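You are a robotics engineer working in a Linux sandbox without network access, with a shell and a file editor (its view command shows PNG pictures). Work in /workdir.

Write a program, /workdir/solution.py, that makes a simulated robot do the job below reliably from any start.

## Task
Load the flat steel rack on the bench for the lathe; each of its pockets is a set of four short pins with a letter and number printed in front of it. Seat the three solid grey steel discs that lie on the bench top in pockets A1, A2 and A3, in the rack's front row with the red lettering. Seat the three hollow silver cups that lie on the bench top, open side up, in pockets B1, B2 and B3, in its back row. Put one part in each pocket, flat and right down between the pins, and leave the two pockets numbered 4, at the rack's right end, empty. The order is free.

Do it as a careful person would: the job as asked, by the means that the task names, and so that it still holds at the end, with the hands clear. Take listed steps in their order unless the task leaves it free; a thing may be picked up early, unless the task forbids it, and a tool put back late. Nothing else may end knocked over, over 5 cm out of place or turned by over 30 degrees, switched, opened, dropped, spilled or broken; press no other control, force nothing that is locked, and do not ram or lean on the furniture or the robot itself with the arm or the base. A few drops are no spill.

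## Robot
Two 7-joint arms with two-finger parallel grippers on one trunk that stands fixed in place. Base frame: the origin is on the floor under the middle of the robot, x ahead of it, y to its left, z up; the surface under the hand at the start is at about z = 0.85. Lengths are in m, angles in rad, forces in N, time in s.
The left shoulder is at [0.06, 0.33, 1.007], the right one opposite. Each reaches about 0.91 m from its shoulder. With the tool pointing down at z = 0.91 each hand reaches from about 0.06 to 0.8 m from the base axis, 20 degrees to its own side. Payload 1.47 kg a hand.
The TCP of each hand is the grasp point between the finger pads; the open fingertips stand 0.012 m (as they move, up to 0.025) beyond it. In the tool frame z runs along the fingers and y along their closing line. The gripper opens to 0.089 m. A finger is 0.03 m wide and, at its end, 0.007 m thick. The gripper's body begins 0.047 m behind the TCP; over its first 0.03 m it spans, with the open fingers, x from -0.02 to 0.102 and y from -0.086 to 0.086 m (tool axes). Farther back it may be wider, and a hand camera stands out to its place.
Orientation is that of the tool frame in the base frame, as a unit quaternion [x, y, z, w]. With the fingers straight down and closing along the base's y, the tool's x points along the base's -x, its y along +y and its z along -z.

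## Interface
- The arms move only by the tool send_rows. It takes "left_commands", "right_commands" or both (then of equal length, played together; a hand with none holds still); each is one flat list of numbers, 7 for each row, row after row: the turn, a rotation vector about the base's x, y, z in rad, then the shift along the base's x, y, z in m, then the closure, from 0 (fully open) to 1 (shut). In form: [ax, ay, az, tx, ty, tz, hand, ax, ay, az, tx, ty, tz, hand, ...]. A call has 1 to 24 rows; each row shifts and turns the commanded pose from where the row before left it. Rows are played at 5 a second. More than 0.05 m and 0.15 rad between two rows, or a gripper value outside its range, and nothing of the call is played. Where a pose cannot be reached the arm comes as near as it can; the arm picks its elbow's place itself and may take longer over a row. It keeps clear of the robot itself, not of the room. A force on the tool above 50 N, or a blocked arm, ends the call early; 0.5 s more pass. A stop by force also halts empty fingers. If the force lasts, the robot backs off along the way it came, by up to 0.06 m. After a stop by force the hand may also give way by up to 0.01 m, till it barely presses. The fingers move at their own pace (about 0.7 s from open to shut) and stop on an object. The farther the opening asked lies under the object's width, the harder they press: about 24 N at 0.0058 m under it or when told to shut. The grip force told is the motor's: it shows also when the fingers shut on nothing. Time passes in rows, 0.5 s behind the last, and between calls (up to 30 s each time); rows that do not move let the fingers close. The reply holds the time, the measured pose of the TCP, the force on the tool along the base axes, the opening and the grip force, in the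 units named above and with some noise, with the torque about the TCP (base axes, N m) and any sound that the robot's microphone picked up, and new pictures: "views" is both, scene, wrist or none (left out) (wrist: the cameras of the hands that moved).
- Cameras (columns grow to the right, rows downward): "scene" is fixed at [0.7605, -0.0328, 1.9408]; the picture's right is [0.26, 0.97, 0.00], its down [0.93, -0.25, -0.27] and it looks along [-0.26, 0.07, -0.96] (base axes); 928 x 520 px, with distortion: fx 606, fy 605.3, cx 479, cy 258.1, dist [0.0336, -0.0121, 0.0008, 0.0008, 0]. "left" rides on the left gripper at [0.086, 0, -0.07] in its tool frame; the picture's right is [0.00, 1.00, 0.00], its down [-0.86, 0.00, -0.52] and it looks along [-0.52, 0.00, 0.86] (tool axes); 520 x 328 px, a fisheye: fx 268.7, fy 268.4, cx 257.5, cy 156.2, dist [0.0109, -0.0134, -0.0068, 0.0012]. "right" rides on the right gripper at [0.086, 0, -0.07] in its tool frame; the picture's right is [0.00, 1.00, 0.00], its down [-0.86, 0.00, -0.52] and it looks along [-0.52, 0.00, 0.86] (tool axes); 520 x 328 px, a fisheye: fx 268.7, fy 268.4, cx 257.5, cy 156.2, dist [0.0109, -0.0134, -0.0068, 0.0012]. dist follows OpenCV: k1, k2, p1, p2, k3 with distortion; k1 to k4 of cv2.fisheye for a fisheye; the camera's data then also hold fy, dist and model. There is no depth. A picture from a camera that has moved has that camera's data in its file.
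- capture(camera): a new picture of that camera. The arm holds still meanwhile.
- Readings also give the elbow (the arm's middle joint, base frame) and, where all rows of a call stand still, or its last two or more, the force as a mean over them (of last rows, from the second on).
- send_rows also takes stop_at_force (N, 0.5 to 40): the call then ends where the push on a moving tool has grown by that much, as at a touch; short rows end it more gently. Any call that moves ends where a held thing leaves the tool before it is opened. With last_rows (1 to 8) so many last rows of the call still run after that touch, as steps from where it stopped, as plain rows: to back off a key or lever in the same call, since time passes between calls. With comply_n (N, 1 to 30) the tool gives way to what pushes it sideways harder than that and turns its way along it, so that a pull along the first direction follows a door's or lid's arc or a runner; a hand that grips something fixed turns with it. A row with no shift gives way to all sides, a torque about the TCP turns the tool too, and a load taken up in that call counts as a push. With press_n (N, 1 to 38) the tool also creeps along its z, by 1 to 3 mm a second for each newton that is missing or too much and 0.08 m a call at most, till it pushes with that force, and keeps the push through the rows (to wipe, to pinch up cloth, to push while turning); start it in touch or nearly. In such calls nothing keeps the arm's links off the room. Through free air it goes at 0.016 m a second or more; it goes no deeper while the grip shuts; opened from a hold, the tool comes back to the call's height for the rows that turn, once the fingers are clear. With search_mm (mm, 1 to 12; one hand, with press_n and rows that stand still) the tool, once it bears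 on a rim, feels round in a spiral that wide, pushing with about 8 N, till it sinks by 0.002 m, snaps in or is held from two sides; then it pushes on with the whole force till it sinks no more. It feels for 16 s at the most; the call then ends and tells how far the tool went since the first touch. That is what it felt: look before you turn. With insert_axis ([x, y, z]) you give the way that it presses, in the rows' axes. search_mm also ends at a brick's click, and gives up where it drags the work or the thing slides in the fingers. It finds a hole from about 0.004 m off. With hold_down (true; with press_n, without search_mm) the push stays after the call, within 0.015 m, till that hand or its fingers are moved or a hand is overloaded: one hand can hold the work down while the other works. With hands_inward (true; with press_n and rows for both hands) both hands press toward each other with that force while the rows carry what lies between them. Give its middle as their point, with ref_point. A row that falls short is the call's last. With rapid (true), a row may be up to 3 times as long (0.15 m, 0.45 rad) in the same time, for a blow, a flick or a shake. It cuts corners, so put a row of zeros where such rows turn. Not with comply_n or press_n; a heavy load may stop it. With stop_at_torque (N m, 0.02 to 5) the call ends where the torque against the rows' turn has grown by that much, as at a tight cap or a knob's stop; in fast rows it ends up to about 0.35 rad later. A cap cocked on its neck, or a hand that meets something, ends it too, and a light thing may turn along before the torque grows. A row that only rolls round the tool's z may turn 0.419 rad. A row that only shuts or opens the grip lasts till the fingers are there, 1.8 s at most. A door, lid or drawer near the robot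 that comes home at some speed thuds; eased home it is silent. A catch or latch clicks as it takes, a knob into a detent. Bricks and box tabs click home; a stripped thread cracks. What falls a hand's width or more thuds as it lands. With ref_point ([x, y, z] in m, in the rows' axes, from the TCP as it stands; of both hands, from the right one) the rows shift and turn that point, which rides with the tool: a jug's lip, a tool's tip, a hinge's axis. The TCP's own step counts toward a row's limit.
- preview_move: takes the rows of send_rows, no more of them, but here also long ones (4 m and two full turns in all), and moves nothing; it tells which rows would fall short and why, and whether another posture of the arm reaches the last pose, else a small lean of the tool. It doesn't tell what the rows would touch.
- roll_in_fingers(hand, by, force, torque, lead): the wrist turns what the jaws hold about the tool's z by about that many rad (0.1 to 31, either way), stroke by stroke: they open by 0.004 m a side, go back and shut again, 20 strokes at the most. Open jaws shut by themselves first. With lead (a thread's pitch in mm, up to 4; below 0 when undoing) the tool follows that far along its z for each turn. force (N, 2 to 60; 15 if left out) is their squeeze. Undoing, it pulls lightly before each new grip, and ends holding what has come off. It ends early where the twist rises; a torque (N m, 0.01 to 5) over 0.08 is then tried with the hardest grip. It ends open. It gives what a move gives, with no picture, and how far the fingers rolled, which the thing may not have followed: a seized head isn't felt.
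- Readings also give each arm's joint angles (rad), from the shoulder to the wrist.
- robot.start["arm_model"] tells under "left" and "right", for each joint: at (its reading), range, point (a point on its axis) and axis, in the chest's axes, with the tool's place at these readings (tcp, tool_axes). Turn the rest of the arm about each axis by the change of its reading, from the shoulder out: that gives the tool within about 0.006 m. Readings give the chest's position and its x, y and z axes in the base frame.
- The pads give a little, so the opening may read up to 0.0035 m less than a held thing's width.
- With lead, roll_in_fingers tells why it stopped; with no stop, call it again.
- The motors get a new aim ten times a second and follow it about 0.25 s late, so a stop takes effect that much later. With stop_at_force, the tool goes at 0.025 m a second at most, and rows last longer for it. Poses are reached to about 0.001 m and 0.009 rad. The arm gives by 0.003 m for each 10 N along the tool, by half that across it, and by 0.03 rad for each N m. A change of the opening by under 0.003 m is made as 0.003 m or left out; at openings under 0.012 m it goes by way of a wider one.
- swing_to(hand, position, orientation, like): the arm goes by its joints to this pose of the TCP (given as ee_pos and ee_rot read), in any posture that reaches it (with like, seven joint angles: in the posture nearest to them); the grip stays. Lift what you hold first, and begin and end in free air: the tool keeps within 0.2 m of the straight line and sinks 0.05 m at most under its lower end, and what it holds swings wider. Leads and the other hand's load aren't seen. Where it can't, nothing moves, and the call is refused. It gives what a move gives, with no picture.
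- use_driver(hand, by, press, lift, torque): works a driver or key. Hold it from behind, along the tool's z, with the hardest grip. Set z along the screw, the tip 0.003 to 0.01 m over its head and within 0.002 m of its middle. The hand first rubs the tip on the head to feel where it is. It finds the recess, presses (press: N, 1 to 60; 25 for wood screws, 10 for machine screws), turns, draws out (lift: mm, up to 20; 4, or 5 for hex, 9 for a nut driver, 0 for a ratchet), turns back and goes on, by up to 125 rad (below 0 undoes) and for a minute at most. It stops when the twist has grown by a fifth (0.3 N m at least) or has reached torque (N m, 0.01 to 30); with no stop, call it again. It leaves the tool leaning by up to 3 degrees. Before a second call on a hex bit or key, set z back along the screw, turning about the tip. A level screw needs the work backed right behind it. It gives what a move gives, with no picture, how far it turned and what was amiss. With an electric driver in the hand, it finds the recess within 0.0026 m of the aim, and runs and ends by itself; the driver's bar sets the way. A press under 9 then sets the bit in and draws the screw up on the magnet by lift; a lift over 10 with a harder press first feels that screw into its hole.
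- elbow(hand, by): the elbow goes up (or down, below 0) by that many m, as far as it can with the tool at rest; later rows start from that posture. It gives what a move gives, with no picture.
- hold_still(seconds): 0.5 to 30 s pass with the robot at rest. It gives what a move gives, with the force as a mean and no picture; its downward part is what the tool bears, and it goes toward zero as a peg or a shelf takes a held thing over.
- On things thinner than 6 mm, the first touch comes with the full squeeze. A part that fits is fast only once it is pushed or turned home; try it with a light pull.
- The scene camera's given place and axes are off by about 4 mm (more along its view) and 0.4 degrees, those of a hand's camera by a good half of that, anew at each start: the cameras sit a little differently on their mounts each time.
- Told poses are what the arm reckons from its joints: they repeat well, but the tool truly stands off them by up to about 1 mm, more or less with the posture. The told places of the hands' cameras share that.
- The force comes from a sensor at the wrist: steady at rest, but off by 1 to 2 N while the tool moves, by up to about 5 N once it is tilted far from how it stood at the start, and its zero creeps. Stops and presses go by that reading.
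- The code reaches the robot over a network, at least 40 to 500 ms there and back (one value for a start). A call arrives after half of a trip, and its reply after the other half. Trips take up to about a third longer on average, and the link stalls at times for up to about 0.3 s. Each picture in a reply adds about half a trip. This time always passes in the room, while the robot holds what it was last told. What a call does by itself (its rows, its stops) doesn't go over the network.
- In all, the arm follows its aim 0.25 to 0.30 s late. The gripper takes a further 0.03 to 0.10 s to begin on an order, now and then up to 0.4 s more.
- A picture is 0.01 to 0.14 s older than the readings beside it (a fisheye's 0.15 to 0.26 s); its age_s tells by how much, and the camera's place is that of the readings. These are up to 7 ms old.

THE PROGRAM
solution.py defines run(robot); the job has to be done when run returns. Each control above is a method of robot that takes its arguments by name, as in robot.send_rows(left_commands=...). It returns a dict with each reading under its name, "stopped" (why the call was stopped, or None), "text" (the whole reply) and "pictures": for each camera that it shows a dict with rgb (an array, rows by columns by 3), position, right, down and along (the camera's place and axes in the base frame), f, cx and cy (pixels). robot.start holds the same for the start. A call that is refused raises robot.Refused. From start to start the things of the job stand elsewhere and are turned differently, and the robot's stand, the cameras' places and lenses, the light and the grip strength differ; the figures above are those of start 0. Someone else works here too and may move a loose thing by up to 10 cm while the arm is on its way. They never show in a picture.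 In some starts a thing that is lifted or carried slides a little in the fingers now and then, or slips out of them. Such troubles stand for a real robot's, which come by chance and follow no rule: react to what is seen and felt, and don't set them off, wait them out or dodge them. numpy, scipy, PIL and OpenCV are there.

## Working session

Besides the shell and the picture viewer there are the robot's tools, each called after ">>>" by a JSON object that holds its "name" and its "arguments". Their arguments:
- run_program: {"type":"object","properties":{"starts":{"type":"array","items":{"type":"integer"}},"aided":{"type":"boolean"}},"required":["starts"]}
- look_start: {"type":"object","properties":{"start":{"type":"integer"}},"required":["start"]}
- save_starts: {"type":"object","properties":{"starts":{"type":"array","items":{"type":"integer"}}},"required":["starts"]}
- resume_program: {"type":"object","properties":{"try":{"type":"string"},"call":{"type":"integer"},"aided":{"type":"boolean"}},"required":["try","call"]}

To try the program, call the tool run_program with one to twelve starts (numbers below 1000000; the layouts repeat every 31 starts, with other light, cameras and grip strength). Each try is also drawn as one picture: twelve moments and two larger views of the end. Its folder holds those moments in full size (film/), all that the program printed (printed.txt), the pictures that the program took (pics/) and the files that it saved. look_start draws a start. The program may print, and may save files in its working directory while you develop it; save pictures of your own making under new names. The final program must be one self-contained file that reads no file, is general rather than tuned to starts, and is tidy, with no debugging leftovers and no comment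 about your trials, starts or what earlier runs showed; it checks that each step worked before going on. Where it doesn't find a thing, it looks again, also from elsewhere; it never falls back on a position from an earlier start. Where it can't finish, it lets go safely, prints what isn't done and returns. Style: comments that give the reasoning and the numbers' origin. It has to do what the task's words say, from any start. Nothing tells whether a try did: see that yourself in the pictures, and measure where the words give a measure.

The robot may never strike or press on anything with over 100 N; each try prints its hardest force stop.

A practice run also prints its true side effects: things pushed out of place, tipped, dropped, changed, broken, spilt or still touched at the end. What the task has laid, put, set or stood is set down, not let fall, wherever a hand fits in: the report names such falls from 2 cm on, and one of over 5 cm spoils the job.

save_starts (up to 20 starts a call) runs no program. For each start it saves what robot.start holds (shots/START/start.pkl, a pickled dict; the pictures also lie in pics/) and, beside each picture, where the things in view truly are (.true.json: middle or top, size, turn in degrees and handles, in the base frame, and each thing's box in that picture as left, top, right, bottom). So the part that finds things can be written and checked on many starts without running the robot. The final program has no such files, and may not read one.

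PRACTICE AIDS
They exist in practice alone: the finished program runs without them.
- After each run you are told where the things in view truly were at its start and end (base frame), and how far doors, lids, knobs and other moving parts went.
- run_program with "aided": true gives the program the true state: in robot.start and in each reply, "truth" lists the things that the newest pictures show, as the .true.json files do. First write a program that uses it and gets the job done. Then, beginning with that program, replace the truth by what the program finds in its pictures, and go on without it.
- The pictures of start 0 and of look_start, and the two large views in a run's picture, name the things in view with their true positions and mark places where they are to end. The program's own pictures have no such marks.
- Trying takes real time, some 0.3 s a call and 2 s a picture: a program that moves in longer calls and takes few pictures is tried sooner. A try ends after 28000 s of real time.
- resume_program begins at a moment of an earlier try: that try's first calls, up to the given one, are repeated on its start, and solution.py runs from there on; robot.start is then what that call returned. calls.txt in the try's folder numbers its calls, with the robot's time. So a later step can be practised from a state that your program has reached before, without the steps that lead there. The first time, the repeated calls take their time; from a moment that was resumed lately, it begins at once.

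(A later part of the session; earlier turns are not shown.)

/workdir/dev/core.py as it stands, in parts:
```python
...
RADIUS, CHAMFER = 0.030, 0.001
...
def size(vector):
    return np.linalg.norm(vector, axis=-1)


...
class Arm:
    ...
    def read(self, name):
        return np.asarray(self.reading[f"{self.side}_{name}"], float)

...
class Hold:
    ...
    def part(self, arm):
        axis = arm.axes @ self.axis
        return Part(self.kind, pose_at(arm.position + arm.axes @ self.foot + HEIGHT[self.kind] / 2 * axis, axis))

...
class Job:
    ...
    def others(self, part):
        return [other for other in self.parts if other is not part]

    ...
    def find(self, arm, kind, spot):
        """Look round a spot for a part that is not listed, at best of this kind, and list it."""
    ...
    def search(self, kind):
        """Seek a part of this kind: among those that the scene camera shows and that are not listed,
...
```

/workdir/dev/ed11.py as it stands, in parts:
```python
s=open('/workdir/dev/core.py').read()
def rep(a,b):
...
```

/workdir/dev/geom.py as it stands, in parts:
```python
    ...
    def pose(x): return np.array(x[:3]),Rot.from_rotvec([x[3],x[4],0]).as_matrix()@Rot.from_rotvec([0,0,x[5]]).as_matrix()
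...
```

```bash
cd /workdir; sed -n 420,830p dev/core.py
```

```text
    may settle on the wrong one of a part's many concentric edges."""
    shape, starts = SHAPES[kind], []
    sight = guesses[0][:3] - views[0].origin
    step = size(sight) / 110  # about 2.5 pixels, the width of an edge
    shifts = grid((span, step), (span, step), (depth, 2.5 * step)) @ [RIGHT, AHEAD, sight / size(sight)]
    for guess in guesses:
        merit = scores(views, shape, guess, shifts) - 0.03 * size(shifts) / size([span, depth])
        starts += [(merit[i], guess + np.r_[shifts[i], 0, 0, 0]) for i in np.argsort(-merit)[:3]]
    starts.sort(key=lambda start: -start[0])
    poses = [fit(views, shape, start, [0.003, 0.003, 0.003, tilt, tilt, 1], [2, 1.5, 1.5])[0]
             for _, start in starts[:3 + len(guesses) // 8]]
    return max(((pose, scores(views, shape, pose)[0]) for pose in poses), key=lambda found: found[1])


def redness(view, rack):
    """How much red print stands in front of the front row's pockets."""
    patch = grid((0.012, 0.002), (0.008, 0.002), (0, 1)) - 0.044 * AHEAD
    points = np.array([POCKETS[f"A{i}"] + patch for i in range(1, 5)])
    colour = sample(view.rgb, view.project(to_world(rack, points)))
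    red = (colour[..., 0] - colour[..., 1]) / (colour.mean(-1) + 10)
    return np.median(np.percentile(red, 90, axis=1) - np.percentile(red, 10, axis=1))


def search_rack(view):
    """The rack's pose in the base frame, from its 32 pins and red lettering, or None."""
    cell, reach, margin = 0.002, 375, 125  # 0.75 m round the space ahead, and half a rack
    plan = Plan(view, np.array([0.55, 0, PLATE_IN_BASE + PIN_HEIGHT / 2]), (reach + margin) * cell, cell)
    pins = cv2.GaussianBlur(plan.rings(PIN_RADIUS + 0.001, 0.002), (0, 0), 0.7)
    best, width = (-1.0, None), 2 * reach + 1
    for angle in np.radians(np.arange(0, 180, 1.5)):
        total = np.zeros((width, width), np.float32)
        for x, y, _ in margin + np.rint(PINS @ turn(angle * UP).T / cell).astype(int):
            total += pins[y:y + width, x:x + width]
        row, column = np.unravel_index(total.argmax(), total.shape)
        if total[row, column] > best[0]:
            best = total[row, column], np.r_[plan.points[margin + row, margin + column, :2], PLATE_IN_BASE, 0, 0, angle]
    rack, share = fit([view], rack_shape, best[1], [0.01, 0.01, 0.006, 1e-4, 1e-4, 0.03], [3, 2, 1.5, 1.5])
    # The pins look the same turned half round; the lettering does not.
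    rack = max((rack, rack - np.pi * np.eye(6)[5]), key=lambda pose: redness(view, pose))
    return rack if share > EDGES_MET and redness(view, rack) > 0.1 else None


def fit_rack(view, span):
    """The pose of a rack that stands within span of the view's origin, or None."""
    shifts = grid((span, 0.0015), (span, 0.0015), (span / 4, 0.003))
    start = pose_at(shifts[scores([view], rack_shape, np.zeros(6), shifts).argmax()])
    rack, share = fit([view], rack_shape, start, [0.005, 0.005, 0.004, 0.006, 0.006, 0.015], [4, 3, 2, 1.5, 1.5])
    return rack if share > EDGES_MET else None


def in_work_space(points):
    """On the rack or on the bench before it. Round things that stand beside or behind
    the rack belong to the lathe's other equipment and are left alone."""
    x, y = points[..., 0], points[..., 1]
    return (off_plate(points) < RADIUS) | ((y < -0.1) & (y > -0.385) & (np.abs(x) < 0.56))


def parts_in_scene(view):
    """Parts on the bench, likeliest first. This camera is too far off to be sure of a cup by
    its bore alone, but a disc's face is also even where a cup is full of reflections."""
    plan = Plan(view, np.array([0, -0.15, BENCH + HEIGHT["cup"]]), 0.6, 0.0015)
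    found = []
    for top in plan.tops(plan.rings(RADIUS - CHAMFER / 2, 0.001) * in_work_space(plan.points), 0.38, 10):
        start, face = pose_at(top - HEIGHT["cup"] / 2 * UP), view.face(top).mean(-1)
        pose, share = fit([view], disc_shape, start, [0.003, 0.003, 1e-4, 1e-4, 1e-4, 1], [2, 1.5, 1.5])
        hollow = face.std() > 0.075 * face.mean() and scores([view], bore_shape, pose)[0] > 0.4
        if share > EDGES_MET:
            found.append((share, Part("cup" if hollow else "disc", pose)))
    return [part for _, part in sorted(found, key=lambda item: -item[0])]


def identify(views, pose, tilt):
    """The part whose outside fits this pose, and its score. A disc's outline fits a cup
    too, but then the edges of a bore show within it."""
    pose, score = locate(views, "disc", [pose], 0.002, 0.003, tilt)
    if scores(views, bore_shape, pose)[0] < SEEN:
        return Part("disc", pose), score
    pose, score = locate(views, "cup", [pose], 0.002, 0.003, tilt)
    return Part("cup", pose), score


def flat_parts(view, spot):
    """The parts that a hand camera sees lying flat on the bench round a spot. Only those
    that it sees whole and fairly steeply from above are taken."""
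    plan = Plan(view, np.r_[spot[:2], BENCH + HEIGHT["cup"]], 0.18, 0.001)
    allowed = in_work_space(plan.points) & (off_plate(plan.points) > 0)
    parts = []
    for top in plan.tops(plan.rings(RADIUS - CHAMFER / 2, 0.001) * allowed, 0.15, 6):
        whole = view.shows(view.project(top + RADIUS * ROUND)).mean() > 0.85
        if whole and size((top - view.origin)[:2]) < 0.13 and off_plate(top) > RADIUS:
            part, score = identify([view], pose_at(top - HEIGHT["cup"] / 2 * UP), 0.03)
            # One picture gives the distance poorly, but the height of a flat part is known.
            sight = part.pose[:3] - view.origin
            part.pose = pose_at(view.origin + sight * (BENCH + part.rise - view.origin[2]) / sight[2])
            # The round shadow of a part on its side may score as well, but is too soft to give a share.
            _, share = fit([view], SHAPES[part.kind], part.pose, [0.003, 0.003, 0.003, 0.03, 0.03, 1], [2, 1.5])
            if score > (SEEN if size((top - spot)[:2]) < RADIUS / 2 else SURE) and share > 0.8 * EDGES_MET and all(
                    size(part.pose[:3] - other.pose[:3]) > 1.5 * RADIUS for other in parts):
                parts.append(part)
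    return parts


def resting_poses(middle, known, step):
    """How a fallen part may lie near a place: flat, on its side, or propped up by 0.75 rad at
    most, in these steps; with its lowest point on the bench, on the plate or on pins."""
    near_rack = off_plate(middle) < 2 * RADIUS
    propped = near_rack or any(size((middle - part.pose[:3])[:2]) < 3 * RADIUS for part in known)
    floors = [BENCH] * int(off_plate(middle) > -RADIUS) + [0.0] * int(near_rack)
    tilts = [np.zeros(3), *np.pi / 2 * level(np.arange(0, np.pi, step / 4))]
    for ring in range(1, int(0.76 / step) + 1) if propped else ():
        tilts.extend(ring * step * level(np.arange(6 * ring) * np.pi / (3 * ring)))
    for floor, tilt in [*product(floors, tilts), *[(PIN_HEIGHT, np.zeros(3))] * int(near_rack)]:
        pose = np.r_[middle[:2], floor, tilt]
        yield pose + Part("disc", pose).rise * np.eye(6)[2]


def has_room(pose, known, shifts=np.zeros((1, 3))):
    """For each shift of a pose, whether a part could lie there: in the work space, and reaching
    no further into a known part than the 6 mm that both poses together may be off."""
    probes = np.concatenate([radius * ROUND[::step] + z * UP
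                             for radius, step in ((0.027, 5), (0.012, 15)) for z in (-0.01, 0.01)])
    points, room = to_world(pose, probes) + shifts[:, None], in_work_space(pose[:3] + shifts)
    for part in known:
        if size(part.pose[:3] - pose[:3]) < 4 * RADIUS:
            local = to_local(part.pose, points)
            room &= ((size(local[..., :2]) > 0.027) | (np.abs(local[..., 2]) > 0.011)).all(1)
    return room


def try_poses(views, kind, middles, span, step, known):
    """Try every resting pose within span of these places. Returns the best, best first, each as
    (part, score, share of its outline that lies on edges)."""
    def thinned(eye):
        return SHAPES[kind](eye)[:, ::3]

    # An edge still scores when it is missed by 1.2 mm, which is half of this step.
    shifts, starts, found = grid((span, 0.0024), (span, 0.0024), (0, 1)), [], []
    for middle in middles:
        here = []
        for pose in resting_poses(middle, known, step):
            free = shifts[has_room(pose, known, shifts)]
            if len(free):
                start = pose + np.r_[free[scores(views, thinned, pose, free).argmax()], 0, 0, 0]
                here.append((scores(views, SHAPES[kind], start)[0], start))
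        starts += sorted(here, key=lambda start: -start[0])[:max(6, 20 // len(middles))]
    for _, start in sorted(starts, key=lambda start: -start[0])[:60]:
        pose, share = fit(views, SHAPES[kind], start, [0.003, 0.003, 0.0015, 0.1, 0.1, 1], [3, 2, 1.5, 1.5])
        if has_room(pose, known)[0]:
            found.append((Part(kind, pose), scores(views, SHAPES[kind], pose)[0], share))
    return sorted(found, key=lambda item: -item[1] - item[2])


def stray_part(views, spot, half, known):
    """A part within half of a spot that is not known yet, however it lies, or None. It is
    sought coarsely by its outside; then finely, where several views settle height and tilt."""
    places = []
    for rough, _, _ in try_poses(views, "disc", spot + grid((half, 0.05), (half, 0.05), (0, 1)), 0.024, 0.3, known):
        if all(size(rough.pose[:2] - place[:2]) > 0.012 for place in places):
            places.append(rough.pose[:3])
    for place, kind in product(places[:3], ("cup", "disc")):
        for part, score, share in try_poses(views, kind, [place], 0.017, 0.15, known)[:1]:
            if score > SURE and share > EDGES_MET and (kind == "disc" or scores(views, bore_shape, part.pose)[0] > SEEN):
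                return part
    return None


# ------------------------------------------------------------------------- arms

class Arm:
    """One arm with its camera, moved in the rack's frame as that camera sees it."""

    def __init__(self, robot, side):
        self.robot, self.side, self.reading = robot, side, robot.start
        self.sign = 1 if side == "left" else -1
        self.shoulder_in_base = np.add(robot.start["chest position"], robot.start["arm_model"][side]["point"][0])
        self.frame = np.array([0, 0, PLATE_IN_BASE, 0, 0, -np.pi / 2])  # until the rack is found
        self.mount = None  # correction of the camera's place, in its own axes
        self.closure, self.parked = 0.0, False

    def read(self, name):
        return np.asarray(self.reading[f"{self.side}_{name}"], float)

    @property
    def position(self):
        return to_local(self.frame, self.read("ee_pos"))

    @property
    def axes(self):
        return axes_of(self.frame).T @ Rotation.from_quat(self.read("ee_rot")).as_matrix()

    @property
    def shoulder(self):
        return to_local(self.frame, self.shoulder_in_base)

    @property
    def holds_part(self):
        """The opening may read 3.5 mm under a held thing's width."""
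        return self.closure == 1 and abs(self.read("grip_width") - 2 * RADIUS + 0.002) < 0.005

    def bearing(self, point):
        return heading_of(point - self.shoulder)

    def stretch(self, position, axes):
        """The distance from shoulder to wrist that a pose of the tool takes."""
        line = position - WRIST_BACK * axes[:, 2] - self.shoulder
        aside = line - (line @ axes[:, 2]) * axes[:, 2]
        return size(line - WRIST_ASIDE * aside / size(aside))

    def strain(self, position, axes):
        """By how much a pose lies too far from the shoulder or, less gravely, too near."""
        stretch = self.stretch(position, axes)
        return max(stretch - STRETCH_MAX, 0.1 * (STRETCH_MIN - stretch), 0.0)

    def send(self, steps, **options):
        """Play (turn, shift) steps; returns why they were stopped, or None."""
        to_base = axes_of(self.frame)
        rows = np.array([[*to_base @ spin, *to_base @ shift, self.closure] for spin, shift in steps])
        for some in np.array_split(rows, -(-len(rows) // 24)):
            self.reading = self.robot.send_rows(**{f"{self.side}_commands": some.ravel().tolist()}, **options)
            if self.reading["stopped"]:
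                break
        return self.reading["stopped"]

    def shift(self, vector, step, **options):
        count = int(size(vector) / step) + 1
        return self.send([(np.zeros(3), vector / count)] * count, **options)

    def move(self, goal, axes, step=0.04, round_shoulder=False, **options):
        """Go to a pose in a straight line or round the shoulder; a stop or a miss is a setback."""
        start, start_axes = self.position, self.axes
        sweep = swing = 0.0
        if round_shoulder:
            # The last joint cannot turn right round, so the hand turns the way that unwinds it.
            first, last = self.bearing(start), self.bearing(goal)
            wound = first + self.sign * self.read("joint angles")[6]
            sweep = last - first
            swing = last + wrap(heading_of(axes[:, 0]) - last) - wound - wrap(heading_of(start_axes[:, 0]) - wound)
        rest = turn_between(start_axes, turn(-swing * UP) @ axes)
        line = self.shoulder + turn(-sweep * UP) @ (goal - self.shoulder) - start
        length = size(line) + abs(sweep) * max(size((point - self.shoulder)[:2]) for point in (start, goal))
        count = int(max(length / step, (abs(swing) + size(rest)) / 0.135)) + 1
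        poses = [(self.shoulder + turn(t * sweep * UP) @ (start + t * line - self.shoulder),
                  turn(t * swing * UP) @ turn(t * rest) @ start_axes) for t in np.linspace(0, 1, count + 1)]
        stopped = self.send([(turn_between(a[1], b[1]), b[0] - a[0]) for a, b in zip(poses, poses[1:])], **options)
        if stopped:
            raise Setback(f"the {self.side} hand was {stopped}")
        if size(self.position - goal) > 0.008 or size(turn_between(self.axes, axes)) > 0.06:
            raise Setback(f"the {self.side} hand did not get where it was sent")

    def jaws(self, closure):
        self.closure = closure
        self.send([(np.zeros(3), np.zeros(3))])

    def rise(self):
        if self.position[2] < LOOKOUT - 0.005:
            self.shift((LOOKOUT - self.position[2]) * UP, 0.03)

    def hub(self, bearing):
        """A circle round the shoulder that keeps the hand short of everything tall on the bench."""
        return np.r_[self.shoulder[:2], 0.24] + 0.33 * level(np.pi / 2 + bearing)

    def park(self, aside=1.3):
        """Swing out to the side, clear of the other hand and of the scene camera's view."""
        if not self.parked:
            self.rise()
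            self.move(self.hub(self.bearing(self.position)), self.axes)
        self.parked = False
        self.move(self.hub(self.sign * aside), tool(self.sign * aside, 0), round_shoulder=True)
        self.parked = True

    def travel(self, goal):
        """Take the empty hand to a place at the lookout height."""
        self.closure = AJAR
        if self.parked:
            self.parked = False
            self.move(self.hub(self.bearing(goal)), tool(), round_shoulder=True)
        self.rise()
        if self.position[1] > LANE and size((goal - self.position)[:2]) > 0.15:
            # Tall things stand on both sides of the rack: leave it by the front.
            self.move(np.array([self.position[0], LANE, self.position[2]]), tool())
        self.move(goal, tool())

    def rest(self):
        self.reading = self.robot.hold_still(seconds=0.5)

    def look(self):
        """A view from this hand, taken at rest because its pictures lag by up to 0.26 s."""
        self.rest()
        view = View(self.robot.capture(camera=self.side)["pictures"][self.side]).refer_to(self.frame)
        if self.mount is not None:
            view.origin, view.axes = view.origin + self.mount[0] @ view.axes, self.mount[1] @ view.axes
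        return view

    def look_at(self, spot):
        """A view from straight above a spot, or from as near to that as the arm reaches."""
        goal = np.array([spot[0], spot[1] - CAMERA_AHEAD, LOOKOUT])
        while self.stretch(goal, tool()) > STRETCH_MAX - 0.01:
            goal -= 0.01 * level(np.pi / 2 + self.bearing(goal))
        self.travel(goal)
        return self.look()

    def calibrate(self):
        """Look at the rack. It is level and of known height, so what it seems to be off by
        in these respects is the camera's error; the rest corrects the rack's place."""
        near_end = np.clip(self.shoulder[0], -0.06, 0.06)
        for x in (near_end, 2 * near_end, 0.0):
            view = self.look_at(np.array([x, -0.05]))
            rack = fit_rack(view, 0.018)
            if rack is not None:
                unlevel = turn([rack[3], rack[4], 0.0])
                middle = view.origin + (rack[:3] - view.origin) @ unlevel
                self.mount = view.axes @ (-middle[2] * UP), view.axes @ unlevel @ view.axes.T
                self.frame = np.r_[to_world(self.frame, middle)[:2], PLATE_IN_BASE, 0, 0, self.frame[5] + rack[5]]
                return
        raise Setback(f"the {self.side} hand's camera does not see the rack")


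class Hold:
    """How a part lies in the fingers: its foot and its axis in the tool's frame."""

    def __init__(self, part, position, axes):
        self.kind = part.kind
        self.foot, self.axis = (part.foot - position) @ axes, part.axis @ axes

    def part(self, arm):
        axis = arm.axes @ self.axis
        return Part(self.kind, pose_at(arm.position + arm.axes @ self.foot + HEIGHT[self.kind] / 2 * axis, axis))

    def tool_for(self, place):
        """The tool's pose that stands the part there as upright as can be, the fingers closing
        along the rows. The flat pads leave the part free to tilt only about their closing line."""
        axes = tool(0, np.clip(np.arctan2(self.axis[0], -self.axis[2]), *LEAN_LIMITS))
        part = Part(self.kind, pose_at(place, axes @ self.axis))
        return place + (part.foot[2] - part.lowest) * UP - axes @ self.foot, axes


# The gripper when ajar, as points of its tool frame: the inner and outer side of each
# fingertip, the fingers flaring outward, and the underside of the body.
GRIPPER = np.array(
    [[x, side * y, z] for side in (-1, 1) for x in np.linspace(-0.015, 0.015, 7)
     for y, z in ((0.031, 0.021), (0.038, 0.021), (0.045, 0.021), (0.031, 0.012), (0.038, 0.012), (0.031, 0.002),
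                  (0.048, 0.01), (0.054, -0.005), (0.066, -0.022), (0.086, -0.047))]
    + [[x, y, -0.047] for x in (-0.02, 0.04, 0.102) for y in np.linspace(-0.086, 0.086, 7)])


def crowding(points, others):
    """By how much these points lack 10 mm of room to the sides or 3 mm below."""
    height, beside = points[:, 2], off_plate(points)
    below = np.minimum(height - BENCH, np.maximum(height, beside))
    gaps = [np.maximum(size(points[:, None, :2] - PINS[:, :2]).min(1) - PIN_RADIUS / np.cos(np.pi / 6),
                       height - PIN_HEIGHT),
            # Whatever stands beside the rack is taken to begin at its front line, 55 mm high.
            np.max([0.04 - beside, -PLATE_HALF[1] - points[:, 1], height - BENCH - 0.055], axis=0)]
    for other in others:
        local = to_local(other.pose, points)
        gaps.append(np.maximum(size(local[:, :2]) - RADIUS, np.abs(local[:, 2]) - HEIGHT[other.kind] / 2))
    gap = np.min(gaps)
    return max(0.010 - gap, 0) + 3 * max(0.002 - gap, 0) + 3 * max(0.003 - below.min(), 0)


def near_path(point, path):
    """Level distance from a point to a path."""
    return min(size((np.linspace(a, b, 50) - point)[:, :2]).min() for a, b in zip(path, path[1:]))


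# -------------------------------------------------------------------------- job

class Job:
    def __init__(self, robot):
        self.robot = robot
        self.arms = [Arm(robot, "left"), Arm(robot, "right")]
        self.rack = None  # in the base frame, as first seen
        self.parts = []
        self.hold = None

    # ---- knowing where things are

    def loose(self, kind):
        """The parts still to be seated, but for any that six grips have failed on."""
        return [part for part in self.parts if part.kind == kind and not part.done and len(part.failed) < 6]

    def empty(self, kind):
        return [pocket for pocket in WANTED[kind]
                if not any(part.kind == kind and part.sits_in(pocket) for part in self.parts)]

    def lacking(self, kind):
        return len(self.empty(kind)) - len(self.loose(kind))

    def others(self, part):
        return [other for other in self.parts if other is not part]

    def listed_at(self, seen):
        """The listed part that a sighting must be, as two parts cannot share that space."""
        return next((part for part in self.parts if size(part.pose[:3] - seen.pose[:3]) < 0.8 * RADIUS), None)

    def use(self, arm):
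        """One hand works at a time, so the two can never meet."""
        for other in self.arms:
            if other is not arm and not other.parked:
                other.park()
        if arm.mount is None:
            arm.calibrate()

    def nearest_arm(self, spot):
        arm = min(self.arms, key=lambda arm: size(arm.shoulder[:2] - spot[:2]))
        self.use(arm)
        return arm

    def scene(self, aside=1.3):
        for arm in self.arms:
            arm.park(aside)
```

```bash
cd /workdir; sed -n 830,1230p dev/core.py
```

```text
            arm.park(aside)
        self.robot.hold_still(seconds=0.5)
        return View(self.robot.capture(camera="scene")["pictures"]["scene"])

    def rack_views(self):
        """Views to seek the rack in: from above with the arms aside, then from each hand."""
        yield self.scene()
        yield self.scene(aside=1.7)
        for arm in self.arms:
            for bearing in (-0.6 * arm.sign, 0.0, 0.6 * arm.sign):
                arm.move(arm.hub(bearing), tool(bearing, 0.7), round_shoulder=True)
                arm.rest()
                yield View(self.robot.capture(camera=arm.side)["pictures"][arm.side])
            arm.park()

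    def refer_to(self, rack):
        self.rack = rack
        for arm in self.arms:
            arm.frame = np.r_[rack[:2], PLATE_IN_BASE, 0, 0, rack[5]]

    def survey(self):
        """Find the rack, and the parts as far as the scene camera shows them."""
        rack = search_rack(View(self.robot.start["pictures"]["scene"]))
        if rack is not None:  # tells where "aside" is
            self.refer_to(rack)
        for view in self.rack_views():
            rack = search_rack(view)
            if rack is not None:
                self.refer_to(rack)
                if view.lens["model"] != "fisheye":
                    self.parts = parts_in_scene(view.refer_to(rack))[:6]
                return
        raise Setback("the rack is not to be seen")

    def note(self, view, spot):
        """List the parts that lie flat on the bench round a spot; returns those not listed before."""
        new = []
        for seen in flat_parts(view, spot):
            part = self.listed_at(seen)
            if part is None:
                new.append(seen)
            elif not part.done and not part.upside_down:
                part.pose = seen.pose
                if size((seen.pose[:3] - view.origin)[:2]) < 0.08:  # from aside, a rim's glare may pass for a bore
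                    part.kind = seen.kind
        self.parts += new
        return new

    def find(self, arm, kind, spot):
        """Look round a spot for a part that is not listed, at best of this kind, and list it."""
        def unlikeness(part):
            return size(part.pose[:2] - spot[:2]) + 0.1 * (part.kind != kind)

        views, half, part = [], 0.1, None
        for aside in (0.0, -0.05, 0.05):
            views.append(arm.look_at(spot + [aside, -abs(aside) / 2, 0]))
            near = [] if part else [seen for seen in self.note(views[-1], spot) if unlikeness(seen) < 0.13]
            if near:
                part = min(near, key=unlikeness)
                if all(size(part.pose[:2] - other.pose[:2]) > 2 * RADIUS + 0.002 for other in self.others(part)):
                    return part
                self.parts.remove(part)  # it touches another part, so it may not lie flat after all
                spot, half = part.pose[:3], 0.0
        part = stray_part(views, spot, half, self.parts) or part
        if part is not None:
            if part.on_side:
                part = self.read_end(arm, kind, part)
            self.parts.append(part)
        return part

    def read_end(self, arm, kind, part):
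        """From above, the two ends of a part on its side look alike, so look at the far one.
        If no bore shows there, it is the part that is sought, and a cup is open at the near end."""
        far = part.axis * np.copysign(1, part.axis[1])
        arm.travel(np.r_[part.pose[:2], LOOKOUT])
        arm.move(part.pose[:3] + (RADIUS + HOVER) * UP, tool(heading_of(far), LEAN_LIMITS[0]), 0.02)
        seen, _ = identify([arm.look()], pose_at(part.pose[:3], far), 0.05)
        arm.rise()
        if seen.kind == "cup" or kind == "disc":
            return Part(seen.kind, pose_at(part.pose[:3], far))
        return Part(kind, pose_at(part.pose[:3], -far))

    def refind(self, arm, listed):
        """A part is listed anew where it is seen, or not at all."""
        self.parts.remove(listed)
        part = self.find(arm, listed.kind, listed.pose[:3])
        if part is not None:
            part.failed, part.handled = listed.failed, listed.handled
            discs = [other for other in self.parts if other.kind == "disc"]
            if listed.kind == "cup" and listed.handled and part in discs and len(discs) > len(WANTED["disc"]):
                # One disc too many where a cup has fallen: that is the cup, upside down.
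                part.kind, part.pose = "cup", pose_at(part.pose[:3], -part.axis)
        return part

    def search(self, kind):
        """Seek a part of this kind: among those that the scene camera shows and that are not listed,
        among those that may have been taken for the other kind, and then all over."""
        lacking = self.lacking(kind)
        unlisted = [seen for seen in parts_in_scene(self.scene().refer_to(self.rack)) if not self.listed_at(seen)]
        doubtful = [part for other in WANTED if other != kind for part in self.loose(other)]
        surplus = [part for part in doubtful if self.lacking(part.kind) < 0]
        for spot in [part.pose[:3] for part in surplus + unlisted + doubtful]:
            self.note(self.nearest_arm(spot).look_at(spot), spot)
            if self.lacking(kind) < lacking:
                return True
        for spot in SEARCH_SPOTS:
            self.find(self.nearest_arm(spot), kind, spot)
            if self.lacking(kind) < lacking:
                return True
        return False

    # ---- planning

    def route(self, start, goal):
        """From the bench a part goes along the lane and then straight in, to be over the
        pins for as short a way as can be."""
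        if off_plate(start) < RADIUS or off_plate(goal) > 0:
            return [start, goal]
        return [start, np.array([goal[0], LANE, 0.0]), goal]

    def passed(self, part, goal):
        """The parts that the load or the fingers go over on the way."""
        path = self.route(part.foot, goal)
        return [other for other in self.others(part) if near_path(other.foot, path) < 2 * RADIUS + 0.02]

    def next_move(self, kind):
        """Pair parts and pockets from left to right, which keeps both within one arm's reach.
        A part astray on the rack goes first, then the one with the freest way. None if no
        part is left that has a clear pocket to go to."""
        parts, pockets = self.loose(kind), self.empty(kind)
        cost = np.subtract.outer([part.foot[0] for part in parts], [POCKETS[pocket][0] for pocket in pockets]) ** 2
        pairs = [(parts[i], pockets[j]) for i, j in zip(*linear_sum_assignment(cost))]
        clear = [(part, pocket) for part, pocket in pairs
                 if all(size((other.foot - POCKETS[pocket])[:2]) > 2 * RADIUS for other in self.others(part))]
        return min(clear, key=lambda pair: (len(pair[0].failed) // 3, off_plate(pair[0].foot) > RADIUS,
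                                            len(self.passed(pair[0], POCKETS[pair[1]]))), default=None)

    def arm_for(self, part, pocket):
        """The arm that has to stretch least. One that fails on the part soon loses its turn."""
        def effort(arm):
            there, here = (point + GRIP + (HEIGHT[part.kind] / 2 + HOVER) * UP for point in (POCKETS[pocket], part.foot))
            return (30 * (self.plan_grip(arm, part)[0] + arm.strain(there, tool()))
                    + max(arm.stretch(here, tool()), arm.stretch(there, tool()))
                    + 0.05 * arm.parked + 0.08 * sum(tried is arm for tried, _ in part.failed))
        return min(self.arms, key=effort)

    def plan_grip(self, arm, part):
        """The grip that gives the fingers most room: its cost, the tool's axes and the TCP from
        the part's middle.

        The usual grip is preferred; where that is crowded or out of reach, the hand turns
        about the part's axis, grips it higher up or leans otherwise.
        """
        # Taken at one limit of the lean and set down at the other, a part turns by 74 degrees. When
        # the fingers open it settles on its side if it was upside down, or else on its foot.
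        usual = LEAN_LIMITS[0] if part.upside_down else LEAN
        if part.on_side:
            open_ahead = part.axis[1] > 0
            axes = tool(heading_of(part.axis if open_ahead else -part.axis), LEAN_LIMITS[not open_ahead])
            return 3 * arm.strain(part.pose[:3] + HOVER * UP, axes), axes, -0.011 * axes[:, 2]
        tilted, others, grips = axes_of(pose_at(part.foot, part.upward)), self.others(part), []
        for heading, lean, higher in product(np.linspace(-1.6, 1.6, 33), (0.1, usual, 0.6, 0.85), (0, 0.005, 0.01)):
            axes = tilted @ tool(heading, lean)
            offset = tilted @ turn(heading * UP) @ (GRIP * [1, lean / LEAN, 1] + higher * UP)
            place = part.pose[:3] + offset
            points = place + GRIPPER @ axes.T
            cost = (crowding(np.concatenate([points, points + 0.012 * tilted[:, 2]]), others)
                    + 3 * max(arm.strain(place + up * tilted[:, 2], axes) for up in (0, HOVER))
                    + 0.002 * abs(heading) + 0.5 * higher + 0.08 * (lean - usual) ** 2
                    + 0.05 * max(abs(heading - arm.bearing(place)) - 2.0, 0)  # the last joint's range
                    + sum(0.01 * max(1 - abs(heading - tried) / 0.5, 0) for _, tried in part.failed))
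            grips.append((cost, axes, offset))
        return min(grips, key=lambda grip: grip[0])

    def free_spot(self, part):
        """A clear place before the rack, where both hands reach if that can be."""
        middle = np.mean([arm.shoulder[0] for arm in self.arms])
        spots = grid((0.3, 0.02), (0.04, 0.02), (0, 1)) + [0, -0.21, BENCH]
        room = np.full(len(spots), 0.15 if part.tilt > 1 else 0.11)  # the gripper needs more to turn a part
        for other in self.others(part):
            room = np.minimum(room, size((spots - other.foot)[:, :2]))
        return spots[np.argmax(room - 0.1 * np.abs(spots[:, 0] - middle))]

    # ---- handling

    def follow(self, arm, part):
        """Look at a part from close by; returns how far it is from where it was thought to be."""
        pose, score = locate([arm.look()], part.kind, [part.pose], 0.014, 0.003)
        if score < SEEN:
            raise Setback(f"the {part.kind} is no longer where it was seen")
        moved, part.pose = size(pose[:2] - part.pose[:2]), pose
        return moved

    def pick(self, arm, part):
        _, axes, offset = self.plan_grip(arm, part)
        # These are kept from the overview, as the close looks tell them less well.
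        height, upward, on_bench = part.pose[2], part.upward, part.foot[2] < BENCH + 0.004

        def grip_place():
            return np.r_[part.pose[:2], height] + offset

        try:
            above = np.r_[(grip_place() + HOVER * upward)[:2], LOOKOUT]
            while arm.stretch(above, axes) > STRETCH_MAX and above[2] > grip_place()[2] + HOVER:
                above -= 0.005 * UP  # far out, the arm reaches further the lower it is
            arm.move(above, axes)
            # Aim, look and aim again, until two looks agree: the part may have been moved.
            for looks in range(8):
                arm.move(grip_place() + HOVER * upward, axes, 0.02)
                if self.follow(arm, part) < 0.001 and looks > 0:
                    break
            else:
                raise Setback(f"the {part.kind} keeps moving")
            arm.move(grip_place(), axes, 0.005, stop_at_force=TOUCH)
            if self.follow(arm, part) > 0.004:
                raise Setback(f"the {part.kind} is not between the fingers")
            hold = Hold(part, arm.position, arm.axes)
            arm.jaws(1)
            if not arm.holds_part:
                raise Setback(f"the fingers did not close on the {part.kind}")
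        except Setback:
            part.failed.append((arm, heading_of(axes[:, 0])))
            arm.jaws(AJAR)
            arm.shift(max(HOVER - (arm.position - grip_place()) @ upward, 0) * upward, 0.01)
            raise
        self.hold, part.handled = hold, True
        if not on_bench:  # draw it out from between the pins along its own axis
            arm.shift(0.02 * upward, 0.005, stop_at_force=25)

    def carry(self, arm, part, goal):
        """Take the held part to just above a place, low over whatever lies on the way."""
        height = HEADROOM + max([PIN_HEIGHT] + [other.highest for other in self.passed(part, goal)])
        way = self.route(part.foot, goal)[1:]
        arm.move(arm.position + max(height - self.hold.part(arm).lowest, 0) * UP, arm.axes, 0.012)
        for point in way:
            arm.move(*self.hold.tool_for(np.r_[point[:2], height]), 0.025)

    def sight(self, arm, part):
        """Measure the held part and the rack in one picture; returns the rack's seeming pose."""
        view = arm.look()
        if not arm.holds_part:
            raise Setback(f"the {part.kind} has left the fingers")
        expected = self.hold.part(arm).pose
        pose, score = locate([view], part.kind, [expected], 0.009, 0.01, tilt=0.06)
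        if score < SEEN + 0.1:  # it may have swung about the fingers' closing line
            guesses = [expected + np.r_[0, 0, 0, angle * arm.axes[:2, 1], 0] for angle in (0, -0.15, 0.15, -0.3, 0.3)]
            pose, score = locate([view], part.kind, guesses, 0.014, 0.015, tilt=0.1)
        rack = fit_rack(view, 0.003)
        if score < SEEN or rack is None:
            raise Setback(f"the held {part.kind} cannot be seen against the pins")
        part.pose = pose
        self.hold = Hold(part, arm.position, arm.axes)
        return rack

    def lower(self, arm, depth):
        """Down by about that depth, the last of it slowly, until something bears the part."""
        if not (depth > 0.005 and arm.shift((0.004 - depth) * UP, 0.003, stop_at_force=TOUCH)):
            arm.shift(-0.012 * UP, 0.001, stop_at_force=TOUCH)

    def seat(self, arm, part, pocket):
        for attempt in range(4):
            for _ in range(5):
                rack = self.sight(arm, part)
                goal = to_world(rack, POCKETS[pocket])
                if size((goal - part.foot)[:2]) < 0.0007 and part.tilt < 0.04 + 0.02 * attempt:
                    break
                position, axes = self.hold.tool_for(goal + (PIN_HEIGHT + HEADROOM / 2) * UP)
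                arm.move(position, axes, 0.01)
            self.lower(arm, self.hold.part(arm).foot[2] - goal[2])
            rack = self.sight(arm, part)
            foot = to_local(rack, part.foot)
            if size((foot - POCKETS[pocket])[:2]) < 0.004 and foot[2] < PIN_HEIGHT / 2:
                return
            arm.shift(max(PIN_HEIGHT + HEADROOM / 2 - foot[2], 0.003) * UP, 0.005)
        raise Setback(f"the {part.kind} does not go down into {pocket}")

    def release(self, arm):
        self.hold = None
        arm.jaws(AJAR)
        arm.shift(HOVER * UP, 0.012)

    def set_down(self, arm, part):
        """Put on the bench what is still held, open the hand and see where the part is."""
        arm.rest()
        part.pose = self.hold.part(arm).pose
        try:
            if arm.holds_part:
                self.carry(arm, part, self.free_spot(part))
        finally:
            part.pose = self.hold.part(arm).pose
            if arm.read("grip_width") > 0.003 and arm.read("gripper_force") > 5:
                self.lower(arm, part.lowest - BENCH)
            self.release(arm)
        self.refind(arm, part)

    def load(self, listed, pocket):
        arm = self.arm_for(listed, pocket)
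        self.use(arm)
        part = self.refind(arm, listed)
        if part is None or part.done or part.kind != listed.kind or size(part.pose[:2] - listed.pose[:2]) > 0.03:
            return  # things are not as they were thought to be: plan anew
        self.pick(arm, part)
        try:
            # Fingers that lean 0.3 rad more or less than usual would not fit between the pins.
            position, axes = self.hold.tool_for(POCKETS[pocket] + (PIN_HEIGHT + HEADROOM) * UP)
            if arm.strain(position, axes) > 0.004 or size(turn_between(axes, tool())) > 0.3:
                raise Setback(f"the {part.kind} has to be laid down and taken anew to go into {pocket}")
            self.carry(arm, part, POCKETS[pocket])
            self.seat(arm, part, pocket)
        except (Setback, self.robot.Refused):
            self.set_down(arm, part)
            raise
        self.release(arm)
        self.confirm(part, [arm.look()])

    def confirm(self, part, views):
        """A part counts as seated only if it is seen so; else it is sought anew."""
        part.pose, score = locate(views, part.kind, [part.pose], 0.005, 0.006, tilt=0.06)
        if score < SEEN or not part.done:
            print(f"Looking again: a {part.kind} is not seen flat in its pocket")
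            self.refind(self.nearest_arm(part.pose), part)

    def inspect(self):
        """Look at each pocket from its left and its right, which gives a part's height well."""
        spots = [np.array([x, 0.01, 0.0]) for x in (0.11, 0.0, -0.11, -0.22)]
        views = [self.nearest_arm(spot).look_at(spot) for spot in spots]
        for part in [part for part in self.parts if part.done]:
            self.confirm(part, sorted(views, key=lambda view: size(view.origin - part.pose[:3]))[:2])

    def missing(self):
        return [f"{kind} in {pocket}" for kind in WANTED for pocket in self.empty(kind)]

    def fill(self, kind):
        """Seat the parts of one kind. One that is unaccounted for is sought first, as it may
        lie in the way of the others."""
        worth_seeking = True
        for _ in range(20):
            try:
                if worth_seeking and self.lacking(kind) > 0:
                    worth_seeking = self.search(kind)
                elif self.next_move(kind):
                    self.load(*self.next_move(kind))
                else:
                    return
            except (Setback, self.robot.Refused) as setback:
                print(f"Trying again: {setback}")

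    def work(self):
        self.survey()
        for _ in range(3):
            for kind in WANTED:
                self.fill(kind)
            self.inspect()
            if not self.missing():
                return

    def withdraw(self):
        for arm in self.arms:
            try:
                if not arm.parked:
                    arm.park()
            except (Setback, self.robot.Refused) as setback:
                print(f"Not parked: {setback}")


def run(robot):
    job = Job(robot)
    try:
        job.work()
    except (Setback, robot.Refused) as setback:
        print(f"Giving up: {setback}")
    job.withdraw()
    missing = job.missing()
    print("Not done: " + ", ".join(missing) if missing else "All six parts are seated.")
```

```bash
cd /workdir; cp dev/core.py dev/core_v8.py; cat > dev/ed12.py <<'EOF'
s = open('/workdir/dev/core.py').read()
def rep(a, b):
    global s
    assert s.count(a) == 1, (s.count(a), a)
    s = s.replace(a, b)
rep('''    def find(self, arm, kind, spot):
        """Look round a spot for a part that is not listed, at best of this kind, and list it."""
''', '''    def find(self, arm, kind, spot, wary=False):
        """Look round a spot for a part that is not listed, at best of this kind, and list it.
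        One view will do for a part that lies flat and free, unless there is cause to be wary."""
''')
rep('''                if all(size(part.pose[:2] - other.pose[:2]) > 2 * RADIUS + 0.002 for other in self.others(part)):
                    return part
                self.parts.remove(part)  # it touches another part, so it may not lie flat after all
''', '''                free = all(size(part.pose[:2] - other.pose[:2]) > 2 * RADIUS + 0.002 for other in self.others(part))
                if free and not wary:
                    return part
                self.parts.remove(part)  # it may not lie flat after all
''')
rep('''        part = self.find(arm, listed.kind, listed.pose[:3])
''', '''        part = self.find(arm, listed.kind, listed.pose[:3], wary=listed.on_side)
''')
open('/workdir/dev/core.py', 'w').write(s)
EOF
python3 dev/ed12.py; cat dev/flip.py; cat dev/wrap.py; cat dev/core.py dev/wrap.py dev/flip.py > solution.py; python3 -m pyflakes dev/core.py; ls runs | tail -8
```

```text
# ======================= DEV FLIP TEST =======================
_L['limit'] = 380
_flips = [2]
def _lie(part):
    if _flips[0] == 2 or (_flips[0] == 1 and part.on_side):
        return Part(part.kind, pose_at(part.pose[:3], -part.axis), part.failed)
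    return part
_pg = Job.plan_grip
Job.plan_grip = lambda self, arm, part: _pg(self, arm, _lie(part))
_hi = Hold.__init__
def _h(self, part, position, axes):
    l = _lie(part)
    if l is not part: _flips[0] -= 1; _log('LIE')
    _hi(self, l, position, axes)
Hold.__init__ = _h
_wrap(Job, 'refind', lambda r, *a: 'None' if r is None else _fmt(r.kind, r.pose))
def _w(self):
    self.survey(); self.fill('cup')
Job.work = _w


# ======================= DEV WRAPPER =======================
import pickle as _pk, time as _time, traceback as _tb
np.set_printoptions(precision=1, suppress=True, linewidth=200)
_L = dict(f=None, truth=None, views=[], F=None, clock=0, job=None, n=0, calls=0, limit=520)
def _log(*a):
    print(f"[{_L['calls']} {_L['clock']:.1f}]", *a, file=_L['f'], flush=True)
def _true():
    if not _L['truth'] or _L['F'] is None: return []
    return [('cup' if 'cup' in t['name'] else 'disc', to_local(_L['F'], np.array(t['centre'], float)), t['tilt'])
            for t in _L['truth'] if t['name'] in ('steel billet', 'turned bearing cup')]
def _fmt(kind, pose):
    s = f"{kind} {pose[:3]*1000} t{np.degrees(pose[3:5])}"
    T = _true()
    if T:
        k, c, tilt = min(T, key=lambda t: size(t[1] - pose[:3]))
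        s += f" <{k} err {(pose[:3]-c)*1000} tilt {tilt}>"
    return s
class _Robot:
    def __init__(s, r):
        s._r = r; s.start = dict(r.start); s.Refused = r.Refused
        if 'arm_model' not in s.start or 'scene' not in s.start.get('pictures', {}):
            s.start.update(r.hold_still(seconds=0.5)); c = r.capture(camera='scene')
            s.start['pictures'] = c['pictures']; s.start['truth'] = c.get('truth', [])
            s.start['arm_model'] = dict(left=dict(point=[[0.06, 0.33, 0]]), right=dict(point=[[0.06, -0.33, 0]]))
            s.start.setdefault('chest position', [0, 0, 1.007])
        for t in s.start.get('truth', []):
            if t['name'] == 'rack pocket a1':
                y = np.radians(t['yaw']); o = np.array(t['top']) + 0.165 * level(y) + 0.05 * level(y + np.pi / 2)
                _L['F'] = np.r_[o, 0, 0, y]
    def __getattr__(s, name):
        def call(**kw):
            _L['calls'] += 1
            if _L['calls'] > _L['limit']: raise RuntimeError('dev call limit')
            try: r = getattr(s._r, name)(**kw)
            except s.Refused as e:
                _log('REFUSED', name, e); raise
            _L['clock'] = r.get('clock', _L['clock'])
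            if name == 'capture':
                _L['truth'] = r.get('truth'); _L['n'] += 1
            if name == 'send_rows':
                h = 'left' if 'left_commands' in kw else 'right'
                ex = [l for l in r['text'].split('\n') if l and not l.startswith(('left', 'right', 'clock', 'chest', 'truth'))]
                _log('   rows', h, len(kw[h + '_commands']) // 7, {k: v for k, v in kw.items() if 'commands' not in k} or '', r[h + '_ee_pos'], 'q', np.array(r[h + '_joint angles']), 'F', r[h + '_force'], r[h + '_grip_width'], r[h + '_gripper_force'], '!!' + str(ex)[:300] if ex else '')
            return r
        return call
def _wrap(owner, name, show):
    f = owner[name] if isinstance(owner, dict) else getattr(owner, name)
    def g(*a, **k):
        _L['depth'] = _L.get('depth', 0) + (name in ('flat_parts', 'stray_part')); t0 = _time.process_time()
        try: r = f(*a, **k)
        except Setback as e:
            if name in ('load', 'survey', 'search', 'inspect'): _log('SETBACK', name, e)
            raise
        finally: _L['depth'] -= (name in ('flat_parts', 'stray_part'))
        m = show(r, *a, **k)
        if m: _log(name, m, f'({_time.process_time()-t0:.1f}s)')
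        return r
    if isinstance(owner, dict): owner[name] = g
    else: setattr(owner, name, g)
def _look(v, arm):
    _L['views'].append(dict(n=_L['n'], side=arm.side, pic=v.lens, origin=v.origin, axes=v.axes, true=_true(), tcp=arm.position, tool=arm.axes, frame=arm.frame, F=_L['F'], caller=_tb.extract_stack()[-4].name + '/' + _tb.extract_stack()[-3].name))
    return f"#{_L['n']} {arm.side} {arm.position*1000}"
_G = globals()
_wrap(_G, 'locate', lambda r, *a, **k: None if _L['depth'] and len(a[0]) == 1 else f"{r[1]:.2f} " + _fmt(a[1], r[0]))
_wrap(_G, 'fit_rack', lambda r, *a: 'None' if r is None else str(r * 1000))
_wrap(_G, 'search_rack', lambda r, *a: 'None' if r is None else str(r * 1000))
_wrap(_G, 'flat_parts', lambda r, v, *a: '; '.join(f"{scores([v],SHAPES[p.kind],p.pose)[0]:.2f} " + _fmt(p.kind, p.pose) for p in r) or 'none')
_wrap(_G, 'parts_in_scene', lambda r, *a: '; '.join(_fmt(p.kind, p.pose) for p in r) or 'none')
_wrap(_G, 'stray_part', lambda r, *a: 'None' if r is None else _fmt(r.kind, r.pose))
_wrap(Arm, 'look', _look)
_wrap(Job, 'read_end', lambda r, *a: _fmt(r.kind, r.pose))
_wrap(Job, 'free_spot', lambda r, *a: str(r * 1000))
_wrap(Job, 'next_move', lambda r, *a: r and '=========== ' + _fmt(r[0].kind, r[0].pose) + ' -> ' + r[1])
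_wrap(Job, 'plan_grip', lambda r, j, arm, p: f"{arm.side} cost {r[0]*1000:.1f} heading {heading_of(r[1][:,0]):.2f} z {r[1][:,2]*100} offset {r[2]*1000}")
for _n in ('load', 'survey', 'search', 'inspect'): _wrap(Job, _n, lambda r, *a: 'ended')
_run = run
def run(robot):
    _L['f'] = open('log.txt', 'w')
    try: _run(_Robot(robot))
    except Exception:
        _log(_tb.format_exc()); raise
    finally: _pk.dump(_L['views'], open('views.pkl', 'wb'))
015_start24
015_start25
015_start26
016_start13
016_start8
017_start13
017_start22
017_start8
python3.13: No module named pyflakes
```

>>> {"name": "run_program", "arguments": {"starts": [22], "aided": true}}

```text
start 22: the program ran to its end; ended at 249 s after 137 calls; force stops 0; side effects: none; picture: runs/018_start22/film.png
truly, at the start (base frame, m): turned bearing cup middle [0.5, 0.25, 0.863], turned -90.0 degrees; rack pocket b1 top [0.715, 0.115, 0.862], turned -90.0 degrees; turned bearing cup middle [0.5, 0.09, 0.863], turned -90.0 degrees; rack pocket b2 top [0.715, 0.005, 0.862], turned -90.0 degrees; turned bearing cup middle [0.5, -0.07, 0.863], turned -90.0 degrees; rack pocket b3 top [0.715, -0.105, 0.862], turned -90.0 degrees; steel billet middle [0.346, 0.324, 0.864], turned -170.0 degrees; rack pocket a1 top [0.615, 0.115, 0.862], turned -90.0 degrees; steel billet middle [0.321, -0.2, 0.864], turned -7.0 degrees; rack pocket a2 top [0.615, 0.005, 0.862], turned -90.0 degrees; steel billet middle [0.482, -0.283, 0.864], turned 109.0 degrees; rack pocket a3 top [0.615, -0.105, 0.862], turned -90.0 degrees; parts scale tare button middle [0.589, 0.255, 0.869], slid to -0.0 (shut 0.0, open 0.002); gauge plunger middle [0.675, -0.42, 1.06], slid to -0.0 (shut 0.0, open 0.08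); parts scale middle [0.675, 0.31, 0.859], turned -90.0 degrees
truly, at the end (base frame, m): turned bearing cup middle [0.716, 0.115, 0.875], turned -89.0 degrees; rack pocket b1 top [0.715, 0.115, 0.862], turned -90.0 degrees; turned bearing cup middle [0.716, 0.005, 0.875], turned -90.0 degrees; rack pocket b2 top [0.715, 0.005, 0.862], turned -90.0 degrees; turned bearing cup middle [0.716, -0.106, 0.875], turned -90.0 degrees; rack pocket b3 top [0.715, -0.105, 0.862], turned -90.0 degrees; steel billet middle [0.346, 0.324, 0.864], turned -170.0 degrees; rack pocket a1 top [0.615, 0.115, 0.862], turned -90.0 degrees; steel billet middle [0.321, -0.2, 0.864], turned -7.0 degrees; rack pocket a2 top [0.615, 0.005, 0.862], turned -90.0 degrees; steel billet middle [0.482, -0.283, 0.864], turned 109.0 degrees; rack pocket a3 top [0.615, -0.105, 0.862], turned -90.0 degrees
truly, parts that move: parts scale tare button slides from 0 (shut) to 2 (open) mm: -0 at the start, -0 to -0 on the way, -0 at the end; gauge plunger slides from 0 (shut) to 80 (open) mm: -0 at the start, -0 to -0 on the way, -0 at the end; left bench drawer slides from 0 (shut) to 380 (open) mm: 0 at the start, 0 to 0 on the way, 0 at the end; press ram slides from 0 (shut) to 72 (open) mm: -0 at the start, -0 to -0 on the way, -0 at the end; right bench drawer slides from 0 (shut) to 380 (open) mm: 0 at the start, 0 to 0 on the way, 0 at the end
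Trying again: the right hand was stopped in row 4 (right hand): the held thing left the tool; the commanded pose is now the measured one
Not done: disc in A1, disc in A2, disc in A3
```

```bash
cd /workdir; grep -E "next_move|SETBACK|stray_part|left the tool|REFUSED|LIE|refind|read_end" runs/018_start22/log.txt | cut -c1-200; cp dev/core.py solution.py
python3 - <<'EOF'
import ast, re
src = open('/workdir/solution.py').read()
tree = ast.parse(src)
names = set()
for n in ast.walk(tree):
    if isinstance(n, (ast.FunctionDef, ast.ClassDef)): names.add(n.name)
    if isinstance(n, ast.Name) and isinstance(n.ctx, ast.Store): names.add(n.id)
    if isinstance(n, ast.Attribute) and isinstance(n.ctx, ast.Store): names.add(n.attr)
    if isinstance(n, ast.alias): names.add(n.asname or n.name)
    if isinstance(n, ast.arg): names.add(n.arg)
for x in sorted(names):
    if len(re.findall(r'\b' + re.escape(x) + r'\b', src)) < 2: print('unused', x)
# locals that are stored and never loaded
for f in ast.walk(tree):
    if isinstance(f, ast.FunctionDef):
        st = {n.id for n in ast.walk(f) if isinstance(n, ast.Name) and isinstance(n.ctx, ast.Store)} | {a.arg for a in f.args.args}
        ld = {n.id for n in ast.walk(f) if isinstance(n, ast.Name) and isinstance(n.ctx, ast.Load)}
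        if st - ld - {'_', 'self'}: print(f.name, st - ld)
print(max(len(l) for l in src.split('\n')))
print([l for l in src.split('\n') if re.search(r'trial|start \d|\brun\b|debug|truth|open\(', l)])
EOF
```

```text
[8 26.6] next_move =========== cup [  18.9 -166.2    1.5] t[-0. -0.] <cup err [-1.1 -1.2  0.5] tilt 0> -> B3 (0.0s)
[8 26.6] next_move =========== cup [  18.9 -166.2    1.5] t[-0. -0.] <cup err [-1.1 -1.2  0.5] tilt 0> -> B3 (0.0s)
[15 49.1] refind cup [  20.2 -165.7    1.6] t[-0.  0.] <cup err [ 0.2 -0.7  0.6] tilt 0> (0.6s)
[25 64.4] LIE
[28 72.6]    rows right 4  [0.5029, -0.0707, 0.9223] q [ 0.2  0.3  0.4  1.7 -0.   1.3  0.5] F [0.0, 0.0, 0.8] 0.0 20.7 !!['stopped in row 4 (right hand): the held thing left the tool; the commanded po
[30 75.6] SETBACK load the right hand was stopped in row 4 (right hand): the held thing left the tool; the commanded pose is now the measured one
[30 75.6] next_move =========== cup [  19.8 -165.2   44.8] t[-102.6  147.6] <cup err [-0.2 -0.2 43.8] tilt 0> -> B3 (0.0s)
[30 75.6] next_move =========== cup [  19.8 -165.2   44.8] t[-102.6  147.6] <cup err [-0.2 -0.2 43.8] tilt 0> -> B3 (0.0s)
[34 81.4] refind cup [  21.2 -164.7    1.6] t[-0.  0.] <cup err [ 0.2 -0.7  0.6] tilt 0> (0.4s)
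[61 119.3] next_move =========== cup [-141.  -165.2    1.5] t[-0. -0.] <cup err [-1.  -0.2  0.5] tilt 0> -> B2 (0.0s)
[61 119.3] next_move =========== cup [-141.  -165.2    1.5] t[-0. -0.] <cup err [-1.  -0.2  0.5] tilt 0> -> B2 (0.0s)
[66 127.5] refind cup [-139.5 -167.7    1.6] t[-0.  0.] <cup err [ 0.5 -2.7  0.6] tilt 0> (0.5s)
[93 169.3] next_move =========== cup [-299.8 -164.2    1.5] t[ 0. -0.] <cup err [0.2 0.8 0.5] tilt 0> -> B1 (0.0s)
[93 169.3] next_move =========== cup [-299.8 -164.2    1.5] t[ 0. -0.] <cup err [0.2 0.8 0.5] tilt 0> -> B1 (0.0s)
[104 197.3] refind cup [-299.7 -166.1    1.6] t[-0.  0.] <cup err [ 0.3 -1.1  0.6] tilt 0> (0.7s)
121
['        """For each cell, how well the edges at that radius run round it (up to 1)."""', 'def run(robot):']
```

```bash
cd /workdir; cat dev/core.py dev/wrap.py dev/flip.py > solution.py; awk 'length>120 {print FILENAME": "FNR": "$0}' dev/core.py
```

```text
dev/core.py: 581:             if score > SURE and share > EDGES_MET and (kind == "disc" or scores(views, bore_shape, part.pose)[0] > SEEN):
dev/core.py: 972:             there, here = (point + GRIP + (HEIGHT[part.kind] / 2 + HOVER) * UP for point in (POCKETS[pocket], part.foot))
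```

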